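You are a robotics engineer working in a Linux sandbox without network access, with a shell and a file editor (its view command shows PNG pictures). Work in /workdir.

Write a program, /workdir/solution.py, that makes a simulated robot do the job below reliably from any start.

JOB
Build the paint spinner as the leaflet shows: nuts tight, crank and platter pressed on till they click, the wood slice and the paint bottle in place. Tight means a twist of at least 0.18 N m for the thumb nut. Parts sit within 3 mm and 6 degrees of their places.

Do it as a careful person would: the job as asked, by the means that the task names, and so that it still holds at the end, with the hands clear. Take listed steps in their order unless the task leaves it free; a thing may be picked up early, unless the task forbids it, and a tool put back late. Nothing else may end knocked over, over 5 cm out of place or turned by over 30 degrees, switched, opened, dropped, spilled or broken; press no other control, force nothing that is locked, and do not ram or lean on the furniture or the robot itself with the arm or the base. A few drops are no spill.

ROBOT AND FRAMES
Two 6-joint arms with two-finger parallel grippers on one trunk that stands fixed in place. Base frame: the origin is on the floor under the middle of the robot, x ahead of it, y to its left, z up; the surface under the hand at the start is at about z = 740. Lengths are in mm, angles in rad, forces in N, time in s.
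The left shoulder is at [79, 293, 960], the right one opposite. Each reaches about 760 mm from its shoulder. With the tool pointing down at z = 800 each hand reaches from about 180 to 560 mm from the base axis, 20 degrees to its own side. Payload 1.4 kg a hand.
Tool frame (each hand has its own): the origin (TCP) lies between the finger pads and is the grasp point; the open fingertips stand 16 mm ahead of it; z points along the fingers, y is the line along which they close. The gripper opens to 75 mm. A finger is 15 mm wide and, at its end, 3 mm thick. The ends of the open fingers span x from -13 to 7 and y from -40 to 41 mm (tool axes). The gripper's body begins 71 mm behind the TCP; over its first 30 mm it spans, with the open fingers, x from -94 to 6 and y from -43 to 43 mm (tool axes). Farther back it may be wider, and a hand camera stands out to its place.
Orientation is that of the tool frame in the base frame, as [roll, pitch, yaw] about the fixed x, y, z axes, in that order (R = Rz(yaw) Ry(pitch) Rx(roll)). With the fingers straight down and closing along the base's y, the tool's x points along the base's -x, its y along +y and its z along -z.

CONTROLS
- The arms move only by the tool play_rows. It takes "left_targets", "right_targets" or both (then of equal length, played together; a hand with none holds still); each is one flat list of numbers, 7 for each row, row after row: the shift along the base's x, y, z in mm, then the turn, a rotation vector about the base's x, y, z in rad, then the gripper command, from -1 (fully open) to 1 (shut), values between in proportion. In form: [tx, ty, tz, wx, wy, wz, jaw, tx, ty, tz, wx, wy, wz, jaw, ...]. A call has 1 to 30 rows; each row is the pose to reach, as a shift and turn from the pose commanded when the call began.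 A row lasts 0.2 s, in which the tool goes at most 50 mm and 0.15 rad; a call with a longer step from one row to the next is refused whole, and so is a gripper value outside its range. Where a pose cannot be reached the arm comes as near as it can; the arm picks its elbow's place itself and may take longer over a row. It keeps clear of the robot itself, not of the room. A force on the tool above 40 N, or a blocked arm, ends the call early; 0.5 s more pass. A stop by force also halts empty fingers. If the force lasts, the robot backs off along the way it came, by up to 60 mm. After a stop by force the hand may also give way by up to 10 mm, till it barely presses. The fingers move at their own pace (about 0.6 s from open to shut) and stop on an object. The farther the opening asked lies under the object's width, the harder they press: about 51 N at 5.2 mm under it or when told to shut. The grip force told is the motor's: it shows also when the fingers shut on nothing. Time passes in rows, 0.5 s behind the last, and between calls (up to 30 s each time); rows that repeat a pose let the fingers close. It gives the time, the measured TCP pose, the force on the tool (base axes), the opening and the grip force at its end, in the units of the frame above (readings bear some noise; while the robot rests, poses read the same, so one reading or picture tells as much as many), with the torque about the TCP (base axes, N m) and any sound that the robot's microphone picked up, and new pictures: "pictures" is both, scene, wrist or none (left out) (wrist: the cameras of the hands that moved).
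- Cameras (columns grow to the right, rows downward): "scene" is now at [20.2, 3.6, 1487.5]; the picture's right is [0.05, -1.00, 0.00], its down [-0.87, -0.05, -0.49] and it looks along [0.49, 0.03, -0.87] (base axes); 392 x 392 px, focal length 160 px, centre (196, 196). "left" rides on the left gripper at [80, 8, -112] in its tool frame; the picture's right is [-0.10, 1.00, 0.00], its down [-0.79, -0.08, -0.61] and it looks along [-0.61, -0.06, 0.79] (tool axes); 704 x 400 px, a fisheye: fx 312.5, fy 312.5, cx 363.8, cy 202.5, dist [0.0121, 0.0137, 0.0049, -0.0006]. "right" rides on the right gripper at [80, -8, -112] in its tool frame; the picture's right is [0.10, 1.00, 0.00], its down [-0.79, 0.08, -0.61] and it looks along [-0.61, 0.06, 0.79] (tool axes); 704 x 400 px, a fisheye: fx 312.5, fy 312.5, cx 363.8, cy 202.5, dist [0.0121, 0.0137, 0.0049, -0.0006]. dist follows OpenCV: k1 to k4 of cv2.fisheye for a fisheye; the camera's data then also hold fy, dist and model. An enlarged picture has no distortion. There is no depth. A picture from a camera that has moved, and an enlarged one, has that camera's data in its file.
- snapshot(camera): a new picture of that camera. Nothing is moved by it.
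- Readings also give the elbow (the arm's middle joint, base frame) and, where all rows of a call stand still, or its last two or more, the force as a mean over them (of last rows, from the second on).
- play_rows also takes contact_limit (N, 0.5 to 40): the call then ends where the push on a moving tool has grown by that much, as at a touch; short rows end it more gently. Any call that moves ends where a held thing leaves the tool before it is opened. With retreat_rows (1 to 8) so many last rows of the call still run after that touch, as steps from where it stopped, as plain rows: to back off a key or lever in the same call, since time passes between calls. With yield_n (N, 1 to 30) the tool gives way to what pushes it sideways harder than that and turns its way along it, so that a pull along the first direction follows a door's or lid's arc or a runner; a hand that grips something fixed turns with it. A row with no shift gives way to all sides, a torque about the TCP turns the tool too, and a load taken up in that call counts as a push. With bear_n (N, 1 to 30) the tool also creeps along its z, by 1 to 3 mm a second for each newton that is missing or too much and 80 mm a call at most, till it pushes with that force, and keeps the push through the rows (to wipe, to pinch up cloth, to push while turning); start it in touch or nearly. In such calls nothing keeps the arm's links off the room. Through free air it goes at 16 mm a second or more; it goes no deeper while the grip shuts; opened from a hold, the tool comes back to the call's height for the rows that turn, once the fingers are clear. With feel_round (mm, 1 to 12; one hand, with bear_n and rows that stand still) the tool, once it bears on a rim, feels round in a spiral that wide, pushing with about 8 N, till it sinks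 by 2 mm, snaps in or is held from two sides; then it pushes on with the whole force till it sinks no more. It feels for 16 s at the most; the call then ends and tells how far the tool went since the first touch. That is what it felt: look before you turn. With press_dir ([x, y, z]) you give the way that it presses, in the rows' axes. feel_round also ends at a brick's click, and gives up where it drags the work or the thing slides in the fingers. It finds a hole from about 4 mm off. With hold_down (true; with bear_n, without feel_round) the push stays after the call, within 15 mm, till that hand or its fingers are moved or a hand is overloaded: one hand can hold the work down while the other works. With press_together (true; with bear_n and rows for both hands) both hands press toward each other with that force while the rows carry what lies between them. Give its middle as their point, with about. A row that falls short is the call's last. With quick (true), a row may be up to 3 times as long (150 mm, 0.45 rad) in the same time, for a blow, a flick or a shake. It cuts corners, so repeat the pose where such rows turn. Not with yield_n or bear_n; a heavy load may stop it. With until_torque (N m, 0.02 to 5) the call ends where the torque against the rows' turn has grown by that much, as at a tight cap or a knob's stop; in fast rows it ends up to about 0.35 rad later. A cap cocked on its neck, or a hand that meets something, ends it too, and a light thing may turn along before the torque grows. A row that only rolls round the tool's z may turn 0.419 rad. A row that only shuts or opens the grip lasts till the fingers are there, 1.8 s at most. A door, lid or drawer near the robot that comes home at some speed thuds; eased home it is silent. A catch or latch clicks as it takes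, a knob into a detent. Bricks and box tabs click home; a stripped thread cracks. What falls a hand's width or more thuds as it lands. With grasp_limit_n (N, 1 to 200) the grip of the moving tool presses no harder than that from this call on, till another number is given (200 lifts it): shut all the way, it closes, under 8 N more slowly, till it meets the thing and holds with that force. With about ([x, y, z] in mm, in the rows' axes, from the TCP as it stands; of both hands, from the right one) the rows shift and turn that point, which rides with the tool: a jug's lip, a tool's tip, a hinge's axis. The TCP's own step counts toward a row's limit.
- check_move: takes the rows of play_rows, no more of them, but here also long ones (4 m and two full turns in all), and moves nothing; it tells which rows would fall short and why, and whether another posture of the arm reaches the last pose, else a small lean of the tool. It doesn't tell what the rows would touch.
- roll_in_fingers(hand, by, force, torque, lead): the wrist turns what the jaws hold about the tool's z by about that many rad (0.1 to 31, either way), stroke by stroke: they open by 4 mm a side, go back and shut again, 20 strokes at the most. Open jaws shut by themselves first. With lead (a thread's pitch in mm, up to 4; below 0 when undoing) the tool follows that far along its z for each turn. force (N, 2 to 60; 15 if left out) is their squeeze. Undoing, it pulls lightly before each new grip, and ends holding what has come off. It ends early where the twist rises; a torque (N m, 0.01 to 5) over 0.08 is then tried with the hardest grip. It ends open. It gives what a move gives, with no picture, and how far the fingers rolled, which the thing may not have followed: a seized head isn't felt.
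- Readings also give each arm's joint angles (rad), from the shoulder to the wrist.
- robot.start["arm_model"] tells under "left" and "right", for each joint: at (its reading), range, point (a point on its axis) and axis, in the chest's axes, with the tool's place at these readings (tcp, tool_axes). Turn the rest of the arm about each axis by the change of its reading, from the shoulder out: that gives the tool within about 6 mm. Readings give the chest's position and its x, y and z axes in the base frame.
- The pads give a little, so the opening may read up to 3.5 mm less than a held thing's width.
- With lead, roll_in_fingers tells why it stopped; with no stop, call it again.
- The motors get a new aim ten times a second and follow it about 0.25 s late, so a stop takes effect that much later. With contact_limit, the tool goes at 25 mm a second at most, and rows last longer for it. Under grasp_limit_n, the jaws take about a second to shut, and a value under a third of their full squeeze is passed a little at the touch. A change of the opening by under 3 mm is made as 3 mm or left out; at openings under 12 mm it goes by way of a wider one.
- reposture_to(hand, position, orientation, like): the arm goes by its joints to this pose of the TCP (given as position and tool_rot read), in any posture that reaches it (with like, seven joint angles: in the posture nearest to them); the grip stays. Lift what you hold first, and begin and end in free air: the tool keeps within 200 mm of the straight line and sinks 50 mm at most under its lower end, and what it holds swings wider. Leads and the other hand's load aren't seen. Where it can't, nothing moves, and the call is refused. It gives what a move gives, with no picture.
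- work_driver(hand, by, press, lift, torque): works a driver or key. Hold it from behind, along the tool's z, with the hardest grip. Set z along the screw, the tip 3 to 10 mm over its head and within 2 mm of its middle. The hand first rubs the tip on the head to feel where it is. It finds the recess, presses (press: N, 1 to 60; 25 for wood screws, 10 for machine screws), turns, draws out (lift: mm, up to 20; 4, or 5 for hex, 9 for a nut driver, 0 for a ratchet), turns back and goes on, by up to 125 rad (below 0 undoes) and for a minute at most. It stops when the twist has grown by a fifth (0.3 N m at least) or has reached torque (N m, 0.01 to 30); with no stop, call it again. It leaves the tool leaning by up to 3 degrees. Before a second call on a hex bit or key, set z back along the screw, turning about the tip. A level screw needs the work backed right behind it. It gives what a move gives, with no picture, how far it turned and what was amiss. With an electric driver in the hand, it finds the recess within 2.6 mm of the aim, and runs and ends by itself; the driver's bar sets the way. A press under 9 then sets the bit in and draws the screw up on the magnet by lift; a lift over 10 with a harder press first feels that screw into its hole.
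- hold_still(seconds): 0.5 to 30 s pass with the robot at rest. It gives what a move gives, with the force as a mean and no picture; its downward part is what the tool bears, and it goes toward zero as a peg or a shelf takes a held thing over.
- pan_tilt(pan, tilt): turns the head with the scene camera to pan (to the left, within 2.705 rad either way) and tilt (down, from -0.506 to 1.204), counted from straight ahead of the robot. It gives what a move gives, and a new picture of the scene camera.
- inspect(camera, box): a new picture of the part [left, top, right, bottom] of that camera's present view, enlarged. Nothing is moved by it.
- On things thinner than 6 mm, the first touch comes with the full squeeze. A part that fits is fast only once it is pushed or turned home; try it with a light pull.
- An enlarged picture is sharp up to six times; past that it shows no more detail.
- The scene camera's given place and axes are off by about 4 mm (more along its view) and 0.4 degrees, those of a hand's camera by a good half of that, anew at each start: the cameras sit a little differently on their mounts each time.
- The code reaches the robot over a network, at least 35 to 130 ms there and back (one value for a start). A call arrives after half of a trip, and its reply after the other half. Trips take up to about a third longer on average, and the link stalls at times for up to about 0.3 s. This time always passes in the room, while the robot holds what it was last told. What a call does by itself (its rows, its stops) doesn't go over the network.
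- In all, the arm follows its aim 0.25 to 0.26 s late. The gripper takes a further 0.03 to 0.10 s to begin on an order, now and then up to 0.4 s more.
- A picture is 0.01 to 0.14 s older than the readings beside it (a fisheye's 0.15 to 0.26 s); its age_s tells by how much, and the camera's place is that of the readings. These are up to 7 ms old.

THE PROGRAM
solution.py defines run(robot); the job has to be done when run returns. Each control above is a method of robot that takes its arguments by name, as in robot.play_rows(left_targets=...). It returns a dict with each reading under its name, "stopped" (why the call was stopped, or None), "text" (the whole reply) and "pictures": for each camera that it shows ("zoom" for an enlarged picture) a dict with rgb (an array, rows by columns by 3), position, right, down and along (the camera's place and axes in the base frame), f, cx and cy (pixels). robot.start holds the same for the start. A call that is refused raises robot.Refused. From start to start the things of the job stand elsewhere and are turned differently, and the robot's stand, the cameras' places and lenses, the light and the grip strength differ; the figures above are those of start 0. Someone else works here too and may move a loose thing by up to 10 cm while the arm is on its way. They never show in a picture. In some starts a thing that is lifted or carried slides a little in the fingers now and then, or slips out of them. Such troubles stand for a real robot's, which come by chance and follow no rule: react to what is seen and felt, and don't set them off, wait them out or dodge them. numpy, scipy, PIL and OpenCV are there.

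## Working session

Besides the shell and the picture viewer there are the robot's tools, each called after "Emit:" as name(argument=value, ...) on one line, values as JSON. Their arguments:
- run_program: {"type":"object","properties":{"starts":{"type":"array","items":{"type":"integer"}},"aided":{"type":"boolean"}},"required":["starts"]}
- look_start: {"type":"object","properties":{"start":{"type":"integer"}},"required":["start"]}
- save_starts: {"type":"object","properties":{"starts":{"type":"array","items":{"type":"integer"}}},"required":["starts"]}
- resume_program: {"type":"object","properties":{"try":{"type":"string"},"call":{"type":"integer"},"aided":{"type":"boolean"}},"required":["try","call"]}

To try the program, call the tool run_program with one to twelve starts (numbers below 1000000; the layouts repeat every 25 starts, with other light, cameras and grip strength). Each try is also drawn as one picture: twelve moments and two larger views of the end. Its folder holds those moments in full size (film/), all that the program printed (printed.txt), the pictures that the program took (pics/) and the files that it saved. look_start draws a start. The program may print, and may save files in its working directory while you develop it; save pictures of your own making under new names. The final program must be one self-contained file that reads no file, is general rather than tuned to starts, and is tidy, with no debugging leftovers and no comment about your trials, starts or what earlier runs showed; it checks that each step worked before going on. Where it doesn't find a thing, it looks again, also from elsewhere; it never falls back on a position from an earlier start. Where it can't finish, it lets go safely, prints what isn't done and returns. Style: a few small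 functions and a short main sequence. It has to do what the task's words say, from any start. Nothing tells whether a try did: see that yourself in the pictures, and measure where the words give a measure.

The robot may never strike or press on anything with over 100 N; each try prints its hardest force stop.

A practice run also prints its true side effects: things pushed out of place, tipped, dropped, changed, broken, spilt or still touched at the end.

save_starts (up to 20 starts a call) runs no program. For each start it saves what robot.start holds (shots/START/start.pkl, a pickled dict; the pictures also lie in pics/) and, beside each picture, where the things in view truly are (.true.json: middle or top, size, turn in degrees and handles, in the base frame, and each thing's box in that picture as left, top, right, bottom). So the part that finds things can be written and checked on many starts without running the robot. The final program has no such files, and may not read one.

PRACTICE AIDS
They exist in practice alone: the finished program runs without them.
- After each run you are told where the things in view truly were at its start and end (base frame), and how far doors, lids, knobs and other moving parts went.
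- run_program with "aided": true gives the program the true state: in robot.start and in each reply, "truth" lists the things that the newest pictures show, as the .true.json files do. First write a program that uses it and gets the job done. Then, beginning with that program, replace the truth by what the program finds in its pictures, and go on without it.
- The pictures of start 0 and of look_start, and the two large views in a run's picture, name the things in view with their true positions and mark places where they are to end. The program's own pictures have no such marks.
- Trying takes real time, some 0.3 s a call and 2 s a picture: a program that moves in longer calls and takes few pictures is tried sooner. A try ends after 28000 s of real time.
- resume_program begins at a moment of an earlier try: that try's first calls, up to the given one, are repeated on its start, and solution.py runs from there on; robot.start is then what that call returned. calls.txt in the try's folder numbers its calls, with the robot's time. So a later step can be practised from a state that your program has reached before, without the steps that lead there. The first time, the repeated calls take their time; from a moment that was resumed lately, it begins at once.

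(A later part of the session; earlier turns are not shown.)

Emit:
run_program(starts=[155,157,158,163,166,167,168,169,170,171,173,174])

```text
start 155: the program ran to its end; ended at 916 s after 617 calls; force stops 0; side effects: none; picture: runs/023_start155/film.png
truly, at the start (base frame, mm): spinner base middle [507.0, 73.0, 770.0], turned -93.0 degrees; thick washer middle [501.0, 282.0, 744.0], turned -132.0 degrees; large gear middle [380.0, 405.0, 759.0], turned -92.0 degrees; thick washer middle [455.0, 446.0, 744.0], turned 167.0 degrees; medium gear middle [313.0, 281.0, 750.0], turned -119.0 degrees; thick washer middle [299.0, 416.0, 744.0], turned 94.0 degrees; small gear middle [398.0, 294.0, 759.0], turned 37.0 degrees; spacer sleeve middle [606.0, 339.0, 751.0], turned 179.0 degrees; spacer sleeve middle [211.0, 307.0, 751.0], turned -121.0 degrees; gear cover middle [383.0, 84.0, 746.0], turned -92.0 degrees; splash guard middle [467.0, -167.0, 757.0], turned -88.0 degrees; bare wood slice middle [332.0, -147.0, 748.0], turned -127.0 degrees; paint dropper bottle middle [508.0, -346.0, 779.0], turned -83.0 degrees; thumb nut middle [225.0, -117.0, 746.0], turned 172.0 degrees; thumb nut middle [249.0, -229.0, 746.0], turned -98.0 degrees; crank middle [233.0, -172.0, 759.0], turned -4.0 degrees
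truly, at the end (base frame, mm): spinner base middle [390.0, 116.0, 770.0], turned -123.0 degrees; large gear middle [427.0, 163.0, 785.0], turned -123.0 degrees; medium gear middle [390.0, 108.0, 776.0], turned -124.0 degrees; gear cover middle [395.0, 113.0, 786.0], turned -123.0 degrees; splash guard middle [467.0, -167.0, 757.0], turned -88.0 degrees; bare wood slice middle [332.0, -147.0, 748.0], turned -127.0 degrees; paint dropper bottle middle [508.0, -346.0, 779.0], turned -83.0 degrees; thumb nut middle [461.0, 215.0, 800.0], turned 72.0 degrees; thumb nut middle [249.0, -229.0, 746.0], turned -98.0 degrees; crank middle [233.0, -172.0, 759.0], turned -4.0 degrees; platter middle [292.0, -47.0, 750.0], turned -60.0 degrees
Setback: the washer is not where it was
Setback: the thumb nut does not sit well
Setback: the thumb nut is not where it was
Setback: the thumb nut is not where it was
Setback: the thumb nut is not where it was
Setback: the thumb nut is not where it was
Setback: the thumb nut is not where it was
Setback: the thumb nut is not where it was
Not finished: the thumb nut is not where it was. Not fitted: thumb nut, thumb nut, crank, splash guard, platter, wood slice, paint bottle.
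real time 1648, cpu 281, rss 434

start 157: the program ran to its end; ended at 309 s after 233 calls; force stops 0; side effects: none; picture: runs/023_start157/film.png
truly, at the start (base frame, mm): spinner base middle [474.0, 8.0, 770.0], turned -76.0 degrees; thick washer middle [254.0, 52.0, 744.0], turned 110.0 degrees; large gear middle [491.0, 232.0, 759.0], turned -90.0 degrees; thick washer middle [473.0, 347.0, 744.0], turned -177.0 degrees; medium gear middle [592.0, 284.0, 750.0], turned 84.0 degrees; thick washer middle [555.0, 402.0, 744.0], turned 91.0 degrees; small gear middle [287.0, 361.0, 759.0], turned -81.0 degrees; spacer sleeve middle [491.0, 476.0, 751.0], turned -113.0 degrees; gear cover middle [321.0, -28.0, 746.0], turned -89.0 degrees; splash guard middle [561.0, -228.0, 757.0], turned -93.0 degrees; bare wood slice middle [628.0, -80.0, 748.0], turned 85.0 degrees; paint dropper bottle middle [411.0, -315.0, 779.0], turned 161.0 degrees; thumb nut middle [403.0, -252.0, 746.0], turned -170.0 degrees; thumb nut middle [325.0, -270.0, 746.0], turned -9.0 degrees; crank middle [423.0, -458.0, 759.0], turned -2.0 degrees; platter middle [694.0, -319.0, 750.0], turned -45.0 degrees
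truly, at the end (base frame, mm): spinner base middle [428.0, -27.0, 770.0], turned -86.0 degrees; large gear middle [491.0, 232.0, 759.0], turned -90.0 degrees; thick washer middle [433.0, -33.0, 762.0], turned 140.0 degrees; medium gear middle [592.0, 284.0, 750.0], turned 84.0 degrees; thick washer middle [429.0, 34.0, 762.0], turned 21.0 degrees; small gear middle [287.0, 361.0, 759.0], turned -81.0 degrees; spacer sleeve middle [647.0, 77.0, 751.0], turned 173.0 degrees; gear cover middle [321.0, -28.0, 746.0], turned -89.0 degrees; splash guard middle [561.0, -228.0, 757.0], turned -93.0 degrees; bare wood slice middle [628.0, -80.0, 748.0], turned 85.0 degrees; paint dropper bottle middle [411.0, -315.0, 779.0], turned 161.0 degrees; thumb nut middle [403.0, -252.0, 746.0], turned -170.0 degrees; thumb nut middle [325.0, -270.0, 746.0], turned -9.0 degrees; crank middle [423.0, -458.0, 759.0], turned -2.0 degrees; platter middle [694.0, -319.0, 750.0], turned -45.0 degrees
Setback: the washer is not where it was
Setback: no washer is to be seen
Setback: no washer is to be seen
Setback: no washer is to be seen
Setback: no washer is to be seen
Setback: no washer is to be seen
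Setback: no washer is to be seen
Setback: no washer is to be seen
Not finished: no washer is to be seen. Not fitted: washer, large gear, medium gear, small gear, sleeve, sleeve, cover, thumb nut, thumb nut, crank, splash guard, platter, wood slice, paint bottle.
real time 764, cpu 166, rss 425

start 158: the program ran to its end; ended at 2334 s after 1481 calls; force stops 1, the hardest at 40 N; side effects: none; picture: runs/023_start158/film.png
truly, at the start (base frame, mm): spinner base middle [548.0, 104.0, 770.0], turned -96.0 degrees; thick washer middle [438.0, 303.0, 744.0], turned -58.0 degrees; large gear middle [464.0, 483.0, 759.0], turned 179.0 degrees; thick washer middle [360.0, 125.0, 744.0], turned 177.0 degrees; medium gear middle [601.0, 315.0, 750.0], turned -123.0 degrees; thick washer middle [740.0, 469.0, 744.0], turned 122.0 degrees; small gear middle [728.0, 125.0, 759.0], turned 55.0 degrees; spacer sleeve middle [675.0, 254.0, 751.0], turned -133.0 degrees; spacer sleeve middle [481.0, 294.0, 751.0], turned -103.0 degrees; gear cover middle [425.0, 90.0, 746.0], turned -90.0 degrees; splash guard middle [615.0, -197.0, 757.0], turned -81.0 degrees; bare wood slice middle [404.0, -209.0, 748.0], turned 145.0 degrees; paint dropper bottle middle [514.0, -409.0, 779.0], turned -98.0 degrees; thumb nut middle [482.0, -202.0, 746.0], turned 120.0 degrees; thumb nut middle [480.0, -331.0, 746.0], turned 138.0 degrees; crank middle [437.0, -105.0, 759.0], turned 170.0 degrees
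truly, at the end (base frame, mm): spinner base middle [442.0, 69.0, 770.0], turned -107.0 degrees; large gear middle [464.0, 125.0, 785.0], turned 113.0 degrees; medium gear middle [445.0, 61.0, 776.0], turned -149.0 degrees; gear cover middle [446.0, 67.0, 786.0], turned -107.0 degrees; splash guard middle [433.0, 21.0, 805.0], turned -64.0 degrees; bare wood slice middle [432.0, 22.0, 818.0], turned -81.0 degrees; paint dropper bottle middle [368.0, -25.0, 785.0], turned 4.0 degrees; thumb nut middle [482.0, 184.0, 794.0], turned -126.0 degrees; thumb nut middle [411.0, -49.0, 794.0], turned 176.0 degrees; crank middle [460.0, 114.0, 814.0], turned -111.0 degrees; platter middle [432.0, 21.0, 805.0], turned 150.0 degrees
Setback: the washer is not where it was
Setback: the washer is not where it was
Setback: stopped in row 1 (left hand): the force on the tool passed its limit at 40 N (the readings are from after the stop); the commanded pose is now the measured one
Setback: the crank does not go onto its seat
The paint spinner is built.
real time 3721, cpu 540, rss 396

start 163: the program ran to its end; ended at 1586 s after 954 calls; force stops 0; side effects: none; picture: runs/023_start163/film.png
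truly, at the start (base frame, mm): spinner base middle [456.0, 78.0, 770.0], turned -94.0 degrees; thick washer middle [303.0, 358.0, 744.0], turned 40.0 degrees; large gear middle [526.0, 305.0, 759.0], turned 108.0 degrees; thick washer middle [275.0, 461.0, 744.0], turned -73.0 degrees; medium gear middle [641.0, 396.0, 750.0], turned -4.0 degrees; thick washer middle [319.0, 299.0, 744.0], turned 174.0 degrees; small gear middle [462.0, 410.0, 759.0], turned 92.0 degrees; spacer sleeve middle [360.0, 366.0, 751.0], turned 15.0 degrees; spacer sleeve middle [483.0, 499.0, 751.0], turned -12.0 degrees; gear cover middle [301.0, 121.0, 746.0], turned -108.0 degrees; splash guard middle [492.0, -172.0, 757.0], turned -100.0 degrees; bare wood slice middle [288.0, -174.0, 748.0], turned -144.0 degrees; paint dropper bottle middle [496.0, -286.0, 779.0], turned -112.0 degrees; thumb nut middle [609.0, -141.0, 746.0], turned 59.0 degrees; thumb nut middle [352.0, -149.0, 746.0], turned 90.0 degrees; crank middle [329.0, -320.0, 759.0], turned -39.0 degrees
truly, at the end (base frame, mm): spinner base middle [419.0, 83.0, 770.0], turned -105.0 degrees; large gear middle [440.0, 139.0, 785.0], turned 73.0 degrees; medium gear middle [423.0, 75.0, 776.0], turned -54.0 degrees; small gear middle [411.0, 35.0, 785.0], turned -32.0 degrees; gear cover middle [424.0, 82.0, 786.0], turned -106.0 degrees; splash guard middle [492.0, -172.0, 757.0], turned -100.0 degrees; bare wood slice middle [288.0, -174.0, 748.0], turned -144.0 degrees; paint dropper bottle middle [496.0, -286.0, 779.0], turned -112.0 degrees; thumb nut middle [392.0, -36.0, 794.0], turned 61.0 degrees; thumb nut middle [457.0, 199.0, 794.0], turned -151.0 degrees; crank middle [441.0, 132.0, 805.0], turned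 -109.0 degrees; platter middle [599.0, 176.0, 750.0], turned -33.0 degrees
Setback: stopped in row 6 (right hand): the held thing left the tool; the commanded pose is now the measured one
Setback: the crank does not sit well
Setback: the crank is not to be seen on its seat
Setback: the crank is not to be seen on its seat
Setback: the crank is not to be seen on its seat
Setback: the crank is not to be seen on its seat
Setback: the crank is not to be seen on its seat
Setback: the crank is not to be seen on its seat
Setback: the crank is not to be seen on its seat
Not finished: the crank is not to be seen on its seat. Not fitted: splash guard, platter, wood slice, paint bottle.
real time 2596, cpu 358, rss 425

start 166: the program ran to its end; ended at 2697 s after 1606 calls; force stops 0; side effects: none; picture: runs/023_start166/film.png
truly, at the start (base frame, mm): spinner base middle [474.0, -45.0, 770.0], turned -91.0 degrees; thick washer middle [253.0, 3.0, 744.0], turned 178.0 degrees; large gear middle [282.0, 291.0, 759.0], turned -89.0 degrees; thick washer middle [610.0, -5.0, 744.0], turned -101.0 degrees; medium gear middle [398.0, 191.0, 750.0], turned 53.0 degrees; thick washer middle [269.0, 193.0, 744.0], turned 132.0 degrees; small gear middle [492.0, 269.0, 759.0], turned -123.0 degrees; spacer sleeve middle [661.0, 138.0, 751.0], turned -5.0 degrees; spacer sleeve middle [422.0, 345.0, 751.0], turned -172.0 degrees; gear cover middle [333.0, -27.0, 746.0], turned -77.0 degrees; splash guard middle [411.0, -393.0, 757.0], turned 177.0 degrees; paint dropper bottle middle [306.0, -557.0, 779.0], turned 23.0 degrees; thumb nut middle [480.0, -254.0, 746.0], turned 112.0 degrees; crank middle [318.0, -212.0, 759.0], turned 138.0 degrees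; platter middle [608.0, -219.0, 750.0], turned -171.0 degrees
truly, at the end (base frame, mm): spinner base middle [408.0, -50.0, 770.0], turned -94.0 degrees; large gear middle [417.0, 10.0, 785.0], turned 134.0 degrees; medium gear middle [413.0, -56.0, 776.0], turned -69.0 degrees; small gear middle [410.0, -99.0, 785.0], turned 157.0 degrees; spacer sleeve middle [405.0, -171.0, 769.0], turned -38.0 degrees; gear cover middle [414.0, -51.0, 786.0], turned -94.0 degrees; splash guard middle [412.0, -99.0, 805.0], turned -111.0 degrees; bare wood slice middle [411.0, -99.0, 818.0], turned 125.0 degrees; paint dropper bottle middle [359.0, -158.0, 785.0], turned 97.0 degrees; thumb nut middle [421.0, 72.0, 794.0], turned 161.0 degrees; thumb nut middle [405.0, -172.0, 794.0], turned -144.0 degrees; crank middle [414.0, -1.0, 814.0], turned -106.0 degrees; platter middle [410.0, -99.0, 805.0], turned -159.0 degrees
Setback: the left arm fell short
Setback: the wood slice does not go onto its seat
Setback: the wood slice does not go onto its seat
Setback: the wood slice does not go onto its seat
Setback: the fingers do not get round the wood slice
The paint spinner is built.
real time 4529, cpu 677, rss 430

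start 167: the program ran to its end; ended at 1071 s after 755 calls; force stops 1, the hardest at 40 N; side effects: none; picture: runs/023_start167/film.png
truly, at the start (base frame, mm): spinner base middle [594.0, -88.0, 770.0], turned -90.0 degrees; thick washer middle [712.0, 321.0, 744.0], turned 139.0 degrees; large gear middle [711.0, 210.0, 759.0], turned -83.0 degrees; thick washer middle [396.0, 266.0, 744.0], turned -75.0 degrees; medium gear middle [512.0, 406.0, 750.0], turned 177.0 degrees; thick washer middle [548.0, 96.0, 744.0], turned -89.0 degrees; small gear middle [462.0, 148.0, 759.0], turned 170.0 degrees; spacer sleeve middle [612.0, 286.0, 751.0], turned 174.0 degrees; gear cover middle [473.0, -38.0, 746.0], turned -86.0 degrees; splash guard middle [432.0, -458.0, 757.0], turned 168.0 degrees; bare wood slice middle [728.0, -86.0, 748.0], turned 156.0 degrees; paint dropper bottle middle [479.0, -242.0, 779.0], turned 0.0 degrees; thumb nut middle [536.0, -347.0, 746.0], turned -18.0 degrees; thumb nut middle [566.0, -399.0, 746.0], turned -140.0 degrees; crank middle [444.0, -308.0, 759.0], turned -65.0 degrees; platter middle [641.0, -294.0, 750.0], turned 146.0 degrees
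truly, at the end (base frame, mm): spinner base middle [447.0, -31.0, 770.0], turned -90.0 degrees; large gear middle [452.0, 28.0, 785.0], turned -45.0 degrees; medium gear middle [452.0, -38.0, 776.0], turned 115.0 degrees; small gear middle [452.0, -80.0, 785.0], turned 19.0 degrees; spacer sleeve middle [451.0, 91.0, 769.0], turned 86.0 degrees; spacer sleeve middle [452.0, -153.0, 769.0], turned -160.0 degrees; gear cover middle [452.0, -32.0, 786.0], turned -90.0 degrees; splash guard middle [432.0, -458.0, 757.0], turned 168.0 degrees; bare wood slice middle [728.0, -86.0, 748.0], turned 156.0 degrees; paint dropper bottle middle [414.0, -241.0, 779.0], turned 18.0 degrees; thumb nut middle [452.0, 91.0, 800.0], turned 41.0 degrees; thumb nut middle [566.0, -399.0, 746.0], turned -140.0 degrees; crank middle [444.0, -308.0, 759.0], turned -65.0 degrees; platter middle [641.0, -294.0, 750.0], turned 146.0 degrees
Setback: stopped in row 1 (right hand): the force on the tool passed its limit at 40 N (the readings are from after the stop); the commanded pose is now the measured one
Setback: the small gear is not where it was
Setback: the sleeve is not where it was
Setback: the left arm fell short
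Setback: the left arm fell short
Setback: the left arm fell short
Setback: the left arm fell short
Setback: the left arm fell short
Setback: the left arm fell short
Setback: the left arm fell short
Not finished: the left arm fell short. Not fitted: thumb nut, crank, splash guard, platter, wood slice, paint bottle.
real time 1725, cpu 290, rss 436

start 168: the program ran to its end; ended at 802 s after 546 calls; force stops 0; side effects: none; picture: runs/023_start168/film.png
truly, at the start (base frame, mm): spinner base middle [446.0, -76.0, 770.0], turned -94.0 degrees; thick washer middle [310.0, 201.0, 744.0], turned -21.0 degrees; large gear middle [562.0, 136.0, 759.0], turned 178.0 degrees; thick washer middle [594.0, 227.0, 744.0], turned -141.0 degrees; medium gear middle [621.0, -112.0, 750.0], turned 57.0 degrees; thick washer middle [382.0, 115.0, 744.0], turned -57.0 degrees; small gear middle [494.0, 351.0, 759.0], turned 7.0 degrees; spacer sleeve middle [325.0, 294.0, 751.0], turned -140.0 degrees; spacer sleeve middle [653.0, 173.0, 751.0], turned -45.0 degrees; gear cover middle [317.0, -52.0, 746.0], turned -88.0 degrees; splash guard middle [518.0, -392.0, 757.0], turned 11.0 degrees; bare wood slice middle [302.0, -264.0, 748.0], turned 36.0 degrees; paint dropper bottle middle [573.0, -509.0, 779.0], turned 80.0 degrees; thumb nut middle [308.0, -506.0, 746.0], turned -72.0 degrees; thumb nut middle [353.0, -404.0, 746.0], turned -79.0 degrees; crank middle [390.0, -304.0, 759.0], turned -164.0 degrees
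truly, at the end (base frame, mm): spinner base middle [382.0, -79.0, 770.0], turned -94.0 degrees; large gear middle [391.0, -20.0, 785.0], turned 161.0 degrees; thick washer middle [384.0, -129.0, 762.0], turned 170.0 degrees; medium gear middle [387.0, -86.0, 776.0], turned 86.0 degrees; small gear middle [384.0, -128.0, 785.0], turned -59.0 degrees; spacer sleeve middle [378.0, -201.0, 769.0], turned -116.0 degrees; gear cover middle [387.0, -80.0, 786.0], turned -94.0 degrees; splash guard middle [518.0, -392.0, 757.0], turned 11.0 degrees; bare wood slice middle [302.0, -264.0, 748.0], turned 36.0 degrees; paint dropper bottle middle [573.0, -509.0, 779.0], turned 80.0 degrees; thumb nut middle [308.0, -506.0, 746.0], turned -72.0 degrees; thumb nut middle [395.0, 42.0, 800.0], turned -139.0 degrees; crank middle [390.0, -304.0, 759.0], turned -164.0 degrees; platter middle [600.0, 10.0, 750.0], turned -127.0 degrees
Setback: the left arm fell short
Setback: the left arm fell short
Setback: the left arm fell short
Setback: the left arm fell short
Setback: the left arm fell short
Setback: the left arm fell short
Setback: the left arm fell short
Not finished: the left arm fell short. Not fitted: thumb nut, crank, splash guard, platter, wood slice, paint bottle.
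real time 1365, cpu 239, rss 408

start 169: the program ran to its end; ended at 1631 s after 986 calls; force stops 0; side effects: none; picture: runs/023_start169/film.png
truly, at the start (base frame, mm): spinner base middle [451.0, 83.0, 770.0], turned -82.0 degrees; thick washer middle [409.0, 459.0, 744.0], turned 114.0 degrees; large gear middle [554.0, 357.0, 759.0], turned -176.0 degrees; thick washer middle [302.0, 239.0, 744.0], turned -162.0 degrees; medium gear middle [309.0, 351.0, 750.0], turned -75.0 degrees; thick washer middle [383.0, 548.0, 744.0], turned -131.0 degrees; small gear middle [619.0, 64.0, 759.0], turned 175.0 degrees; spacer sleeve middle [607.0, 126.0, 751.0], turned 0.0 degrees; spacer sleeve middle [467.0, 329.0, 751.0], turned -153.0 degrees; gear cover middle [284.0, 40.0, 746.0], turned -86.0 degrees; splash guard middle [579.0, -191.0, 757.0], turned -98.0 degrees; bare wood slice middle [406.0, -139.0, 748.0], turned 165.0 degrees; paint dropper bottle middle [531.0, -326.0, 779.0], turned 77.0 degrees; thumb nut middle [318.0, -159.0, 746.0], turned -125.0 degrees; thumb nut middle [291.0, -213.0, 746.0], turned -6.0 degrees; crank middle [457.0, -326.0, 759.0], turned -70.0 degrees
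truly, at the end (base frame, mm): spinner base middle [410.0, 88.0, 770.0], turned -94.0 degrees; large gear middle [419.0, 147.0, 785.0], turned 89.0 degrees; medium gear middle [414.0, 81.0, 776.0], turned -148.0 degrees; gear cover middle [414.0, 87.0, 786.0], turned -94.0 degrees; splash guard middle [411.0, 39.0, 805.0], turned -71.0 degrees; bare wood slice middle [411.0, 39.0, 818.0], turned 86.0 degrees; paint dropper bottle middle [359.0, -21.0, 785.0], turned 108.0 degrees; thumb nut middle [424.0, 209.0, 794.0], turned -17.0 degrees; thumb nut middle [406.0, -34.0, 794.0], turned 38.0 degrees; crank middle [418.0, 136.0, 814.0], turned -96.0 degrees; platter middle [411.0, 39.0, 805.0], turned -96.0 degrees
Setback: the splash guard is not where it was
The paint spinner is built.
real time 2809, cpu 381, rss 425

start 170: the program ran to its end; ended at 1948 s after 1172 calls; force stops 0; side effects: none; picture: runs/023_start170/film.png
truly, at the start (base frame, mm): spinner base middle [483.0, 150.0, 770.0], turned -80.0 degrees; thick washer middle [451.0, 435.0, 744.0], turned -100.0 degrees; large gear middle [577.0, 407.0, 759.0], turned 97.0 degrees; thick washer middle [312.0, 235.0, 744.0], turned -127.0 degrees; medium gear middle [357.0, 374.0, 750.0], turned -177.0 degrees; thick washer middle [375.0, 527.0, 744.0], turned -86.0 degrees; small gear middle [618.0, 125.0, 759.0], turned 69.0 degrees; spacer sleeve middle [361.0, 294.0, 751.0], turned -2.0 degrees; spacer sleeve middle [498.0, 372.0, 751.0], turned 96.0 degrees; gear cover middle [352.0, 63.0, 746.0], turned -90.0 degrees; splash guard middle [522.0, -104.0, 757.0], turned -65.0 degrees; bare wood slice middle [392.0, -354.0, 748.0], turned -73.0 degrees; paint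 dropper bottle middle [481.0, -277.0, 779.0], turned 76.0 degrees; thumb nut middle [430.0, -273.0, 746.0], turned -95.0 degrees; thumb nut middle [537.0, -312.0, 746.0], turned -168.0 degrees; crank middle [383.0, -188.0, 759.0], turned 75.0 degrees
truly, at the end (base frame, mm): spinner base middle [487.0, 194.0, 770.0], turned -123.0 degrees; large gear middle [524.0, 241.0, 785.0], turned -60.0 degrees; gear cover middle [491.0, 191.0, 786.0], turned -123.0 degrees; splash guard middle [465.0, 150.0, 805.0], turned -57.0 degrees; bare wood slice middle [465.0, 150.0, 818.0], turned 45.0 degrees; paint dropper bottle middle [391.0, 123.0, 785.0], turned -62.0 degrees; thumb nut middle [425.0, 89.0, 794.0], turned -132.0 degrees; crank middle [518.0, 232.0, 814.0], turned -125.0 degrees; platter middle [465.0, 150.0, 805.0], turned -68.0 degrees
Setback: the thumb nut does not come tight
The paint spinner is built.
real time 3098, cpu 408, rss 400

start 171: the program ran to its end; ended at 1697 s after 1010 calls; force stops 0; side effects: none; picture: runs/023_start171/film.png
truly, at the start (base frame, mm): spinner base middle [470.0, -10.0, 770.0], turned -90.0 degrees; thick washer middle [373.0, 204.0, 744.0], turned -150.0 degrees; large gear middle [577.0, 211.0, 759.0], turned -18.0 degrees; thick washer middle [359.0, 449.0, 744.0], turned -65.0 degrees; medium gear middle [662.0, 369.0, 750.0], turned -5.0 degrees; thick washer middle [472.0, 187.0, 744.0], turned -97.0 degrees; small gear middle [299.0, 224.0, 759.0], turned -42.0 degrees; spacer sleeve middle [617.0, 80.0, 751.0], turned -33.0 degrees; spacer sleeve middle [485.0, 401.0, 751.0], turned -110.0 degrees; gear cover middle [286.0, 33.0, 746.0], turned -89.0 degrees; splash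 guard middle [543.0, -246.0, 757.0], turned -74.0 degrees; bare wood slice middle [422.0, -315.0, 748.0], turned 103.0 degrees; paint dropper bottle middle [439.0, -231.0, 779.0], turned -2.0 degrees; thumb nut middle [319.0, -164.0, 746.0], turned -18.0 degrees; thumb nut middle [304.0, -323.0, 746.0], turned -75.0 degrees; crank middle [478.0, -416.0, 759.0], turned -12.0 degrees
truly, at the end (base frame, mm): spinner base middle [425.0, -35.0, 770.0], turned -92.0 degrees; large gear middle [432.0, 24.0, 785.0], turned -61.0 degrees; medium gear middle [429.0, -42.0, 776.0], turned -98.0 degrees; spacer sleeve middle [425.0, -157.0, 769.0], turned -67.0 degrees; spacer sleeve middle [434.0, 87.0, 769.0], turned -36.0 degrees; gear cover middle [430.0, -37.0, 786.0], turned -92.0 degrees; splash guard middle [429.0, -85.0, 805.0], turned -48.0 degrees; bare wood slice middle [429.0, -83.0, 818.0], turned 99.0 degrees; paint dropper bottle middle [377.0, -146.0, 785.0], turned 16.0 degrees; thumb nut middle [434.0, 86.0, 794.0], turned -17.0 degrees; thumb nut middle [425.0, -157.0, 794.0], turned -80.0 degrees; crank middle [432.0, 13.0, 814.0], turned -91.0 degrees; platter middle [428.0, -84.0, 805.0], turned -91.0 degrees
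The paint spinner is built.
real time 2764, cpu 353, rss 430

start 173: the program ran to its end; ended at 1378 s after 1081 calls; force stops 0; side effects: none; picture: runs/023_start173/film.png
truly, at the start (base frame, mm): spinner base middle [526.0, 173.0, 770.0], turned -4.0 degrees; thick washer middle [399.0, 332.0, 744.0], turned -12.0 degrees; large gear middle [624.0, 462.0, 759.0], turned 57.0 degrees; thick washer middle [394.0, 495.0, 744.0], turned 70.0 degrees; medium gear middle [464.0, 372.0, 750.0], turned -97.0 degrees; thick washer middle [535.0, 301.0, 744.0], turned -159.0 degrees; small gear middle [365.0, 577.0, 759.0], turned 152.0 degrees; spacer sleeve middle [382.0, 384.0, 751.0], turned 13.0 degrees; spacer sleeve middle [335.0, 420.0, 751.0], turned -9.0 degrees; gear cover middle [311.0, 186.0, 746.0], turned -96.0 degrees; splash guard middle [603.0, -71.0, 757.0], turned -76.0 degrees; bare wood slice middle [432.0, -105.0, 748.0], turned 118.0 degrees; paint dropper bottle middle [661.0, -203.0, 779.0], turned 45.0 degrees; thumb nut middle [300.0, -118.0, 746.0], turned -131.0 degrees; thumb nut middle [418.0, -184.0, 746.0], turned 143.0 degrees; crank middle [299.0, -43.0, 759.0], turned 78.0 degrees
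truly, at the end (base frame, mm): spinner base middle [382.0, 194.0, 770.0], turned 6.0 degrees; large gear middle [322.0, 192.0, 785.0], turned 7.0 degrees; medium gear middle [388.0, 200.0, 776.0], turned -122.0 degrees; thick washer middle [429.0, 205.0, 762.0], turned -140.0 degrees; small gear middle [429.0, 205.0, 785.0], turned 114.0 degrees; spacer sleeve middle [422.0, 360.0, 751.0], turned 149.0 degrees; spacer sleeve middle [335.0, 420.0, 751.0], turned -9.0 degrees; gear cover middle [500.0, 452.0, 746.0], turned -51.0 degrees; splash guard middle [603.0, -71.0, 757.0], turned -76.0 degrees; bare wood slice middle [432.0, -105.0, 748.0], turned 118.0 degrees; paint dropper bottle middle [661.0, -203.0, 779.0], turned 45.0 degrees; thumb nut middle [300.0, -118.0, 746.0], turned -131.0 degrees; thumb nut middle [418.0, -184.0, 746.0], turned 143.0 degrees; crank middle [299.0, -43.0, 759.0], turned 78.0 degrees; platter middle [426.0, 40.0, 750.0], turned 113.0 degrees
Setback: the sleeve does not come within reach of its seat
Setback: the sleeve does not come within reach of its seat
Setback: the sleeve does not come within reach of its seat
Setback: the sleeve does not come within reach of its seat
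Setback: the sleeve does not come within reach of its seat
Setback: the sleeve does not come within reach of its seat
Setback: the sleeve does not come within reach of its seat
Not finished: the sleeve does not come within reach of its seat. Not fitted: sleeve, sleeve, cover, thumb nut, thumb nut, crank, splash guard, platter, wood slice, paint bottle.
real time 2167, cpu 462, rss 426

start 174: the program ran to its end; ended at 1878 s after 1155 calls; force stops 0; side effects: none; picture: runs/023_start174/film.png
truly, at the start (base frame, mm): spinner base middle [489.0, -13.0, 770.0], turned -92.0 degrees; thick washer middle [383.0, 239.0, 744.0], turned -44.0 degrees; large gear middle [491.0, 207.0, 759.0], turned -47.0 degrees; thick washer middle [256.0, -46.0, 744.0], turned 152.0 degrees; medium gear middle [461.0, 367.0, 750.0], turned 51.0 degrees; thick washer middle [382.0, 288.0, 744.0], turned 87.0 degrees; small gear middle [627.0, 64.0, 759.0], turned -11.0 degrees; spacer sleeve middle [678.0, 392.0, 751.0], turned 175.0 degrees; spacer sleeve middle [680.0, 223.0, 751.0], turned -103.0 degrees; gear cover middle [337.0, -16.0, 746.0], turned -98.0 degrees; splash guard middle [320.0, -227.0, 757.0], turned 0.0 degrees; bare wood slice middle [665.0, -459.0, 748.0], turned 18.0 degrees; paint dropper bottle middle [427.0, -395.0, 779.0], turned -5.0 degrees; thumb nut middle [528.0, -349.0, 746.0], turned -5.0 degrees; thumb nut middle [263.0, -376.0, 746.0], turned -151.0 degrees; crank middle [613.0, -152.0, 759.0], turned 35.0 degrees
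truly, at the end (base frame, mm): spinner base middle [413.0, -18.0, 770.0], turned -96.0 degrees; large gear middle [424.0, 41.0, 785.0], turned -156.0 degrees; medium gear middle [417.0, -25.0, 776.0], turned 109.0 degrees; small gear middle [413.0, -67.0, 785.0], turned -54.0 degrees; spacer sleeve middle [406.0, -140.0, 769.0], turned -117.0 degrees; gear cover middle [418.0, -18.0, 786.0], turned -96.0 degrees; splash guard middle [414.0, -67.0, 805.0], turned -5.0 degrees; bare wood slice middle [413.0, -66.0, 818.0], turned 40.0 degrees; paint dropper bottle middle [358.0, -126.0, 785.0], turned 53.0 degrees; thumb nut middle [430.0, 103.0, 794.0], turned -16.0 degrees; thumb nut middle [406.0, -140.0, 794.0], turned -113.0 degrees; crank middle [423.0, 30.0, 814.0], turned -96.0 degrees; platter middle [413.0, -67.0, 805.0], turned 90.0 degrees
Setback: the cover is not where it was
Setback: the fingers do not get round the thumb nut
Setback: no crank is to be seen
Setback: no crank is to be seen
Setback: no crank is to be seen
Setback: no crank is to be seen
Setback: no crank is to be seen
The paint spinner is built.
real time 3029, cpu 485, rss 425
```

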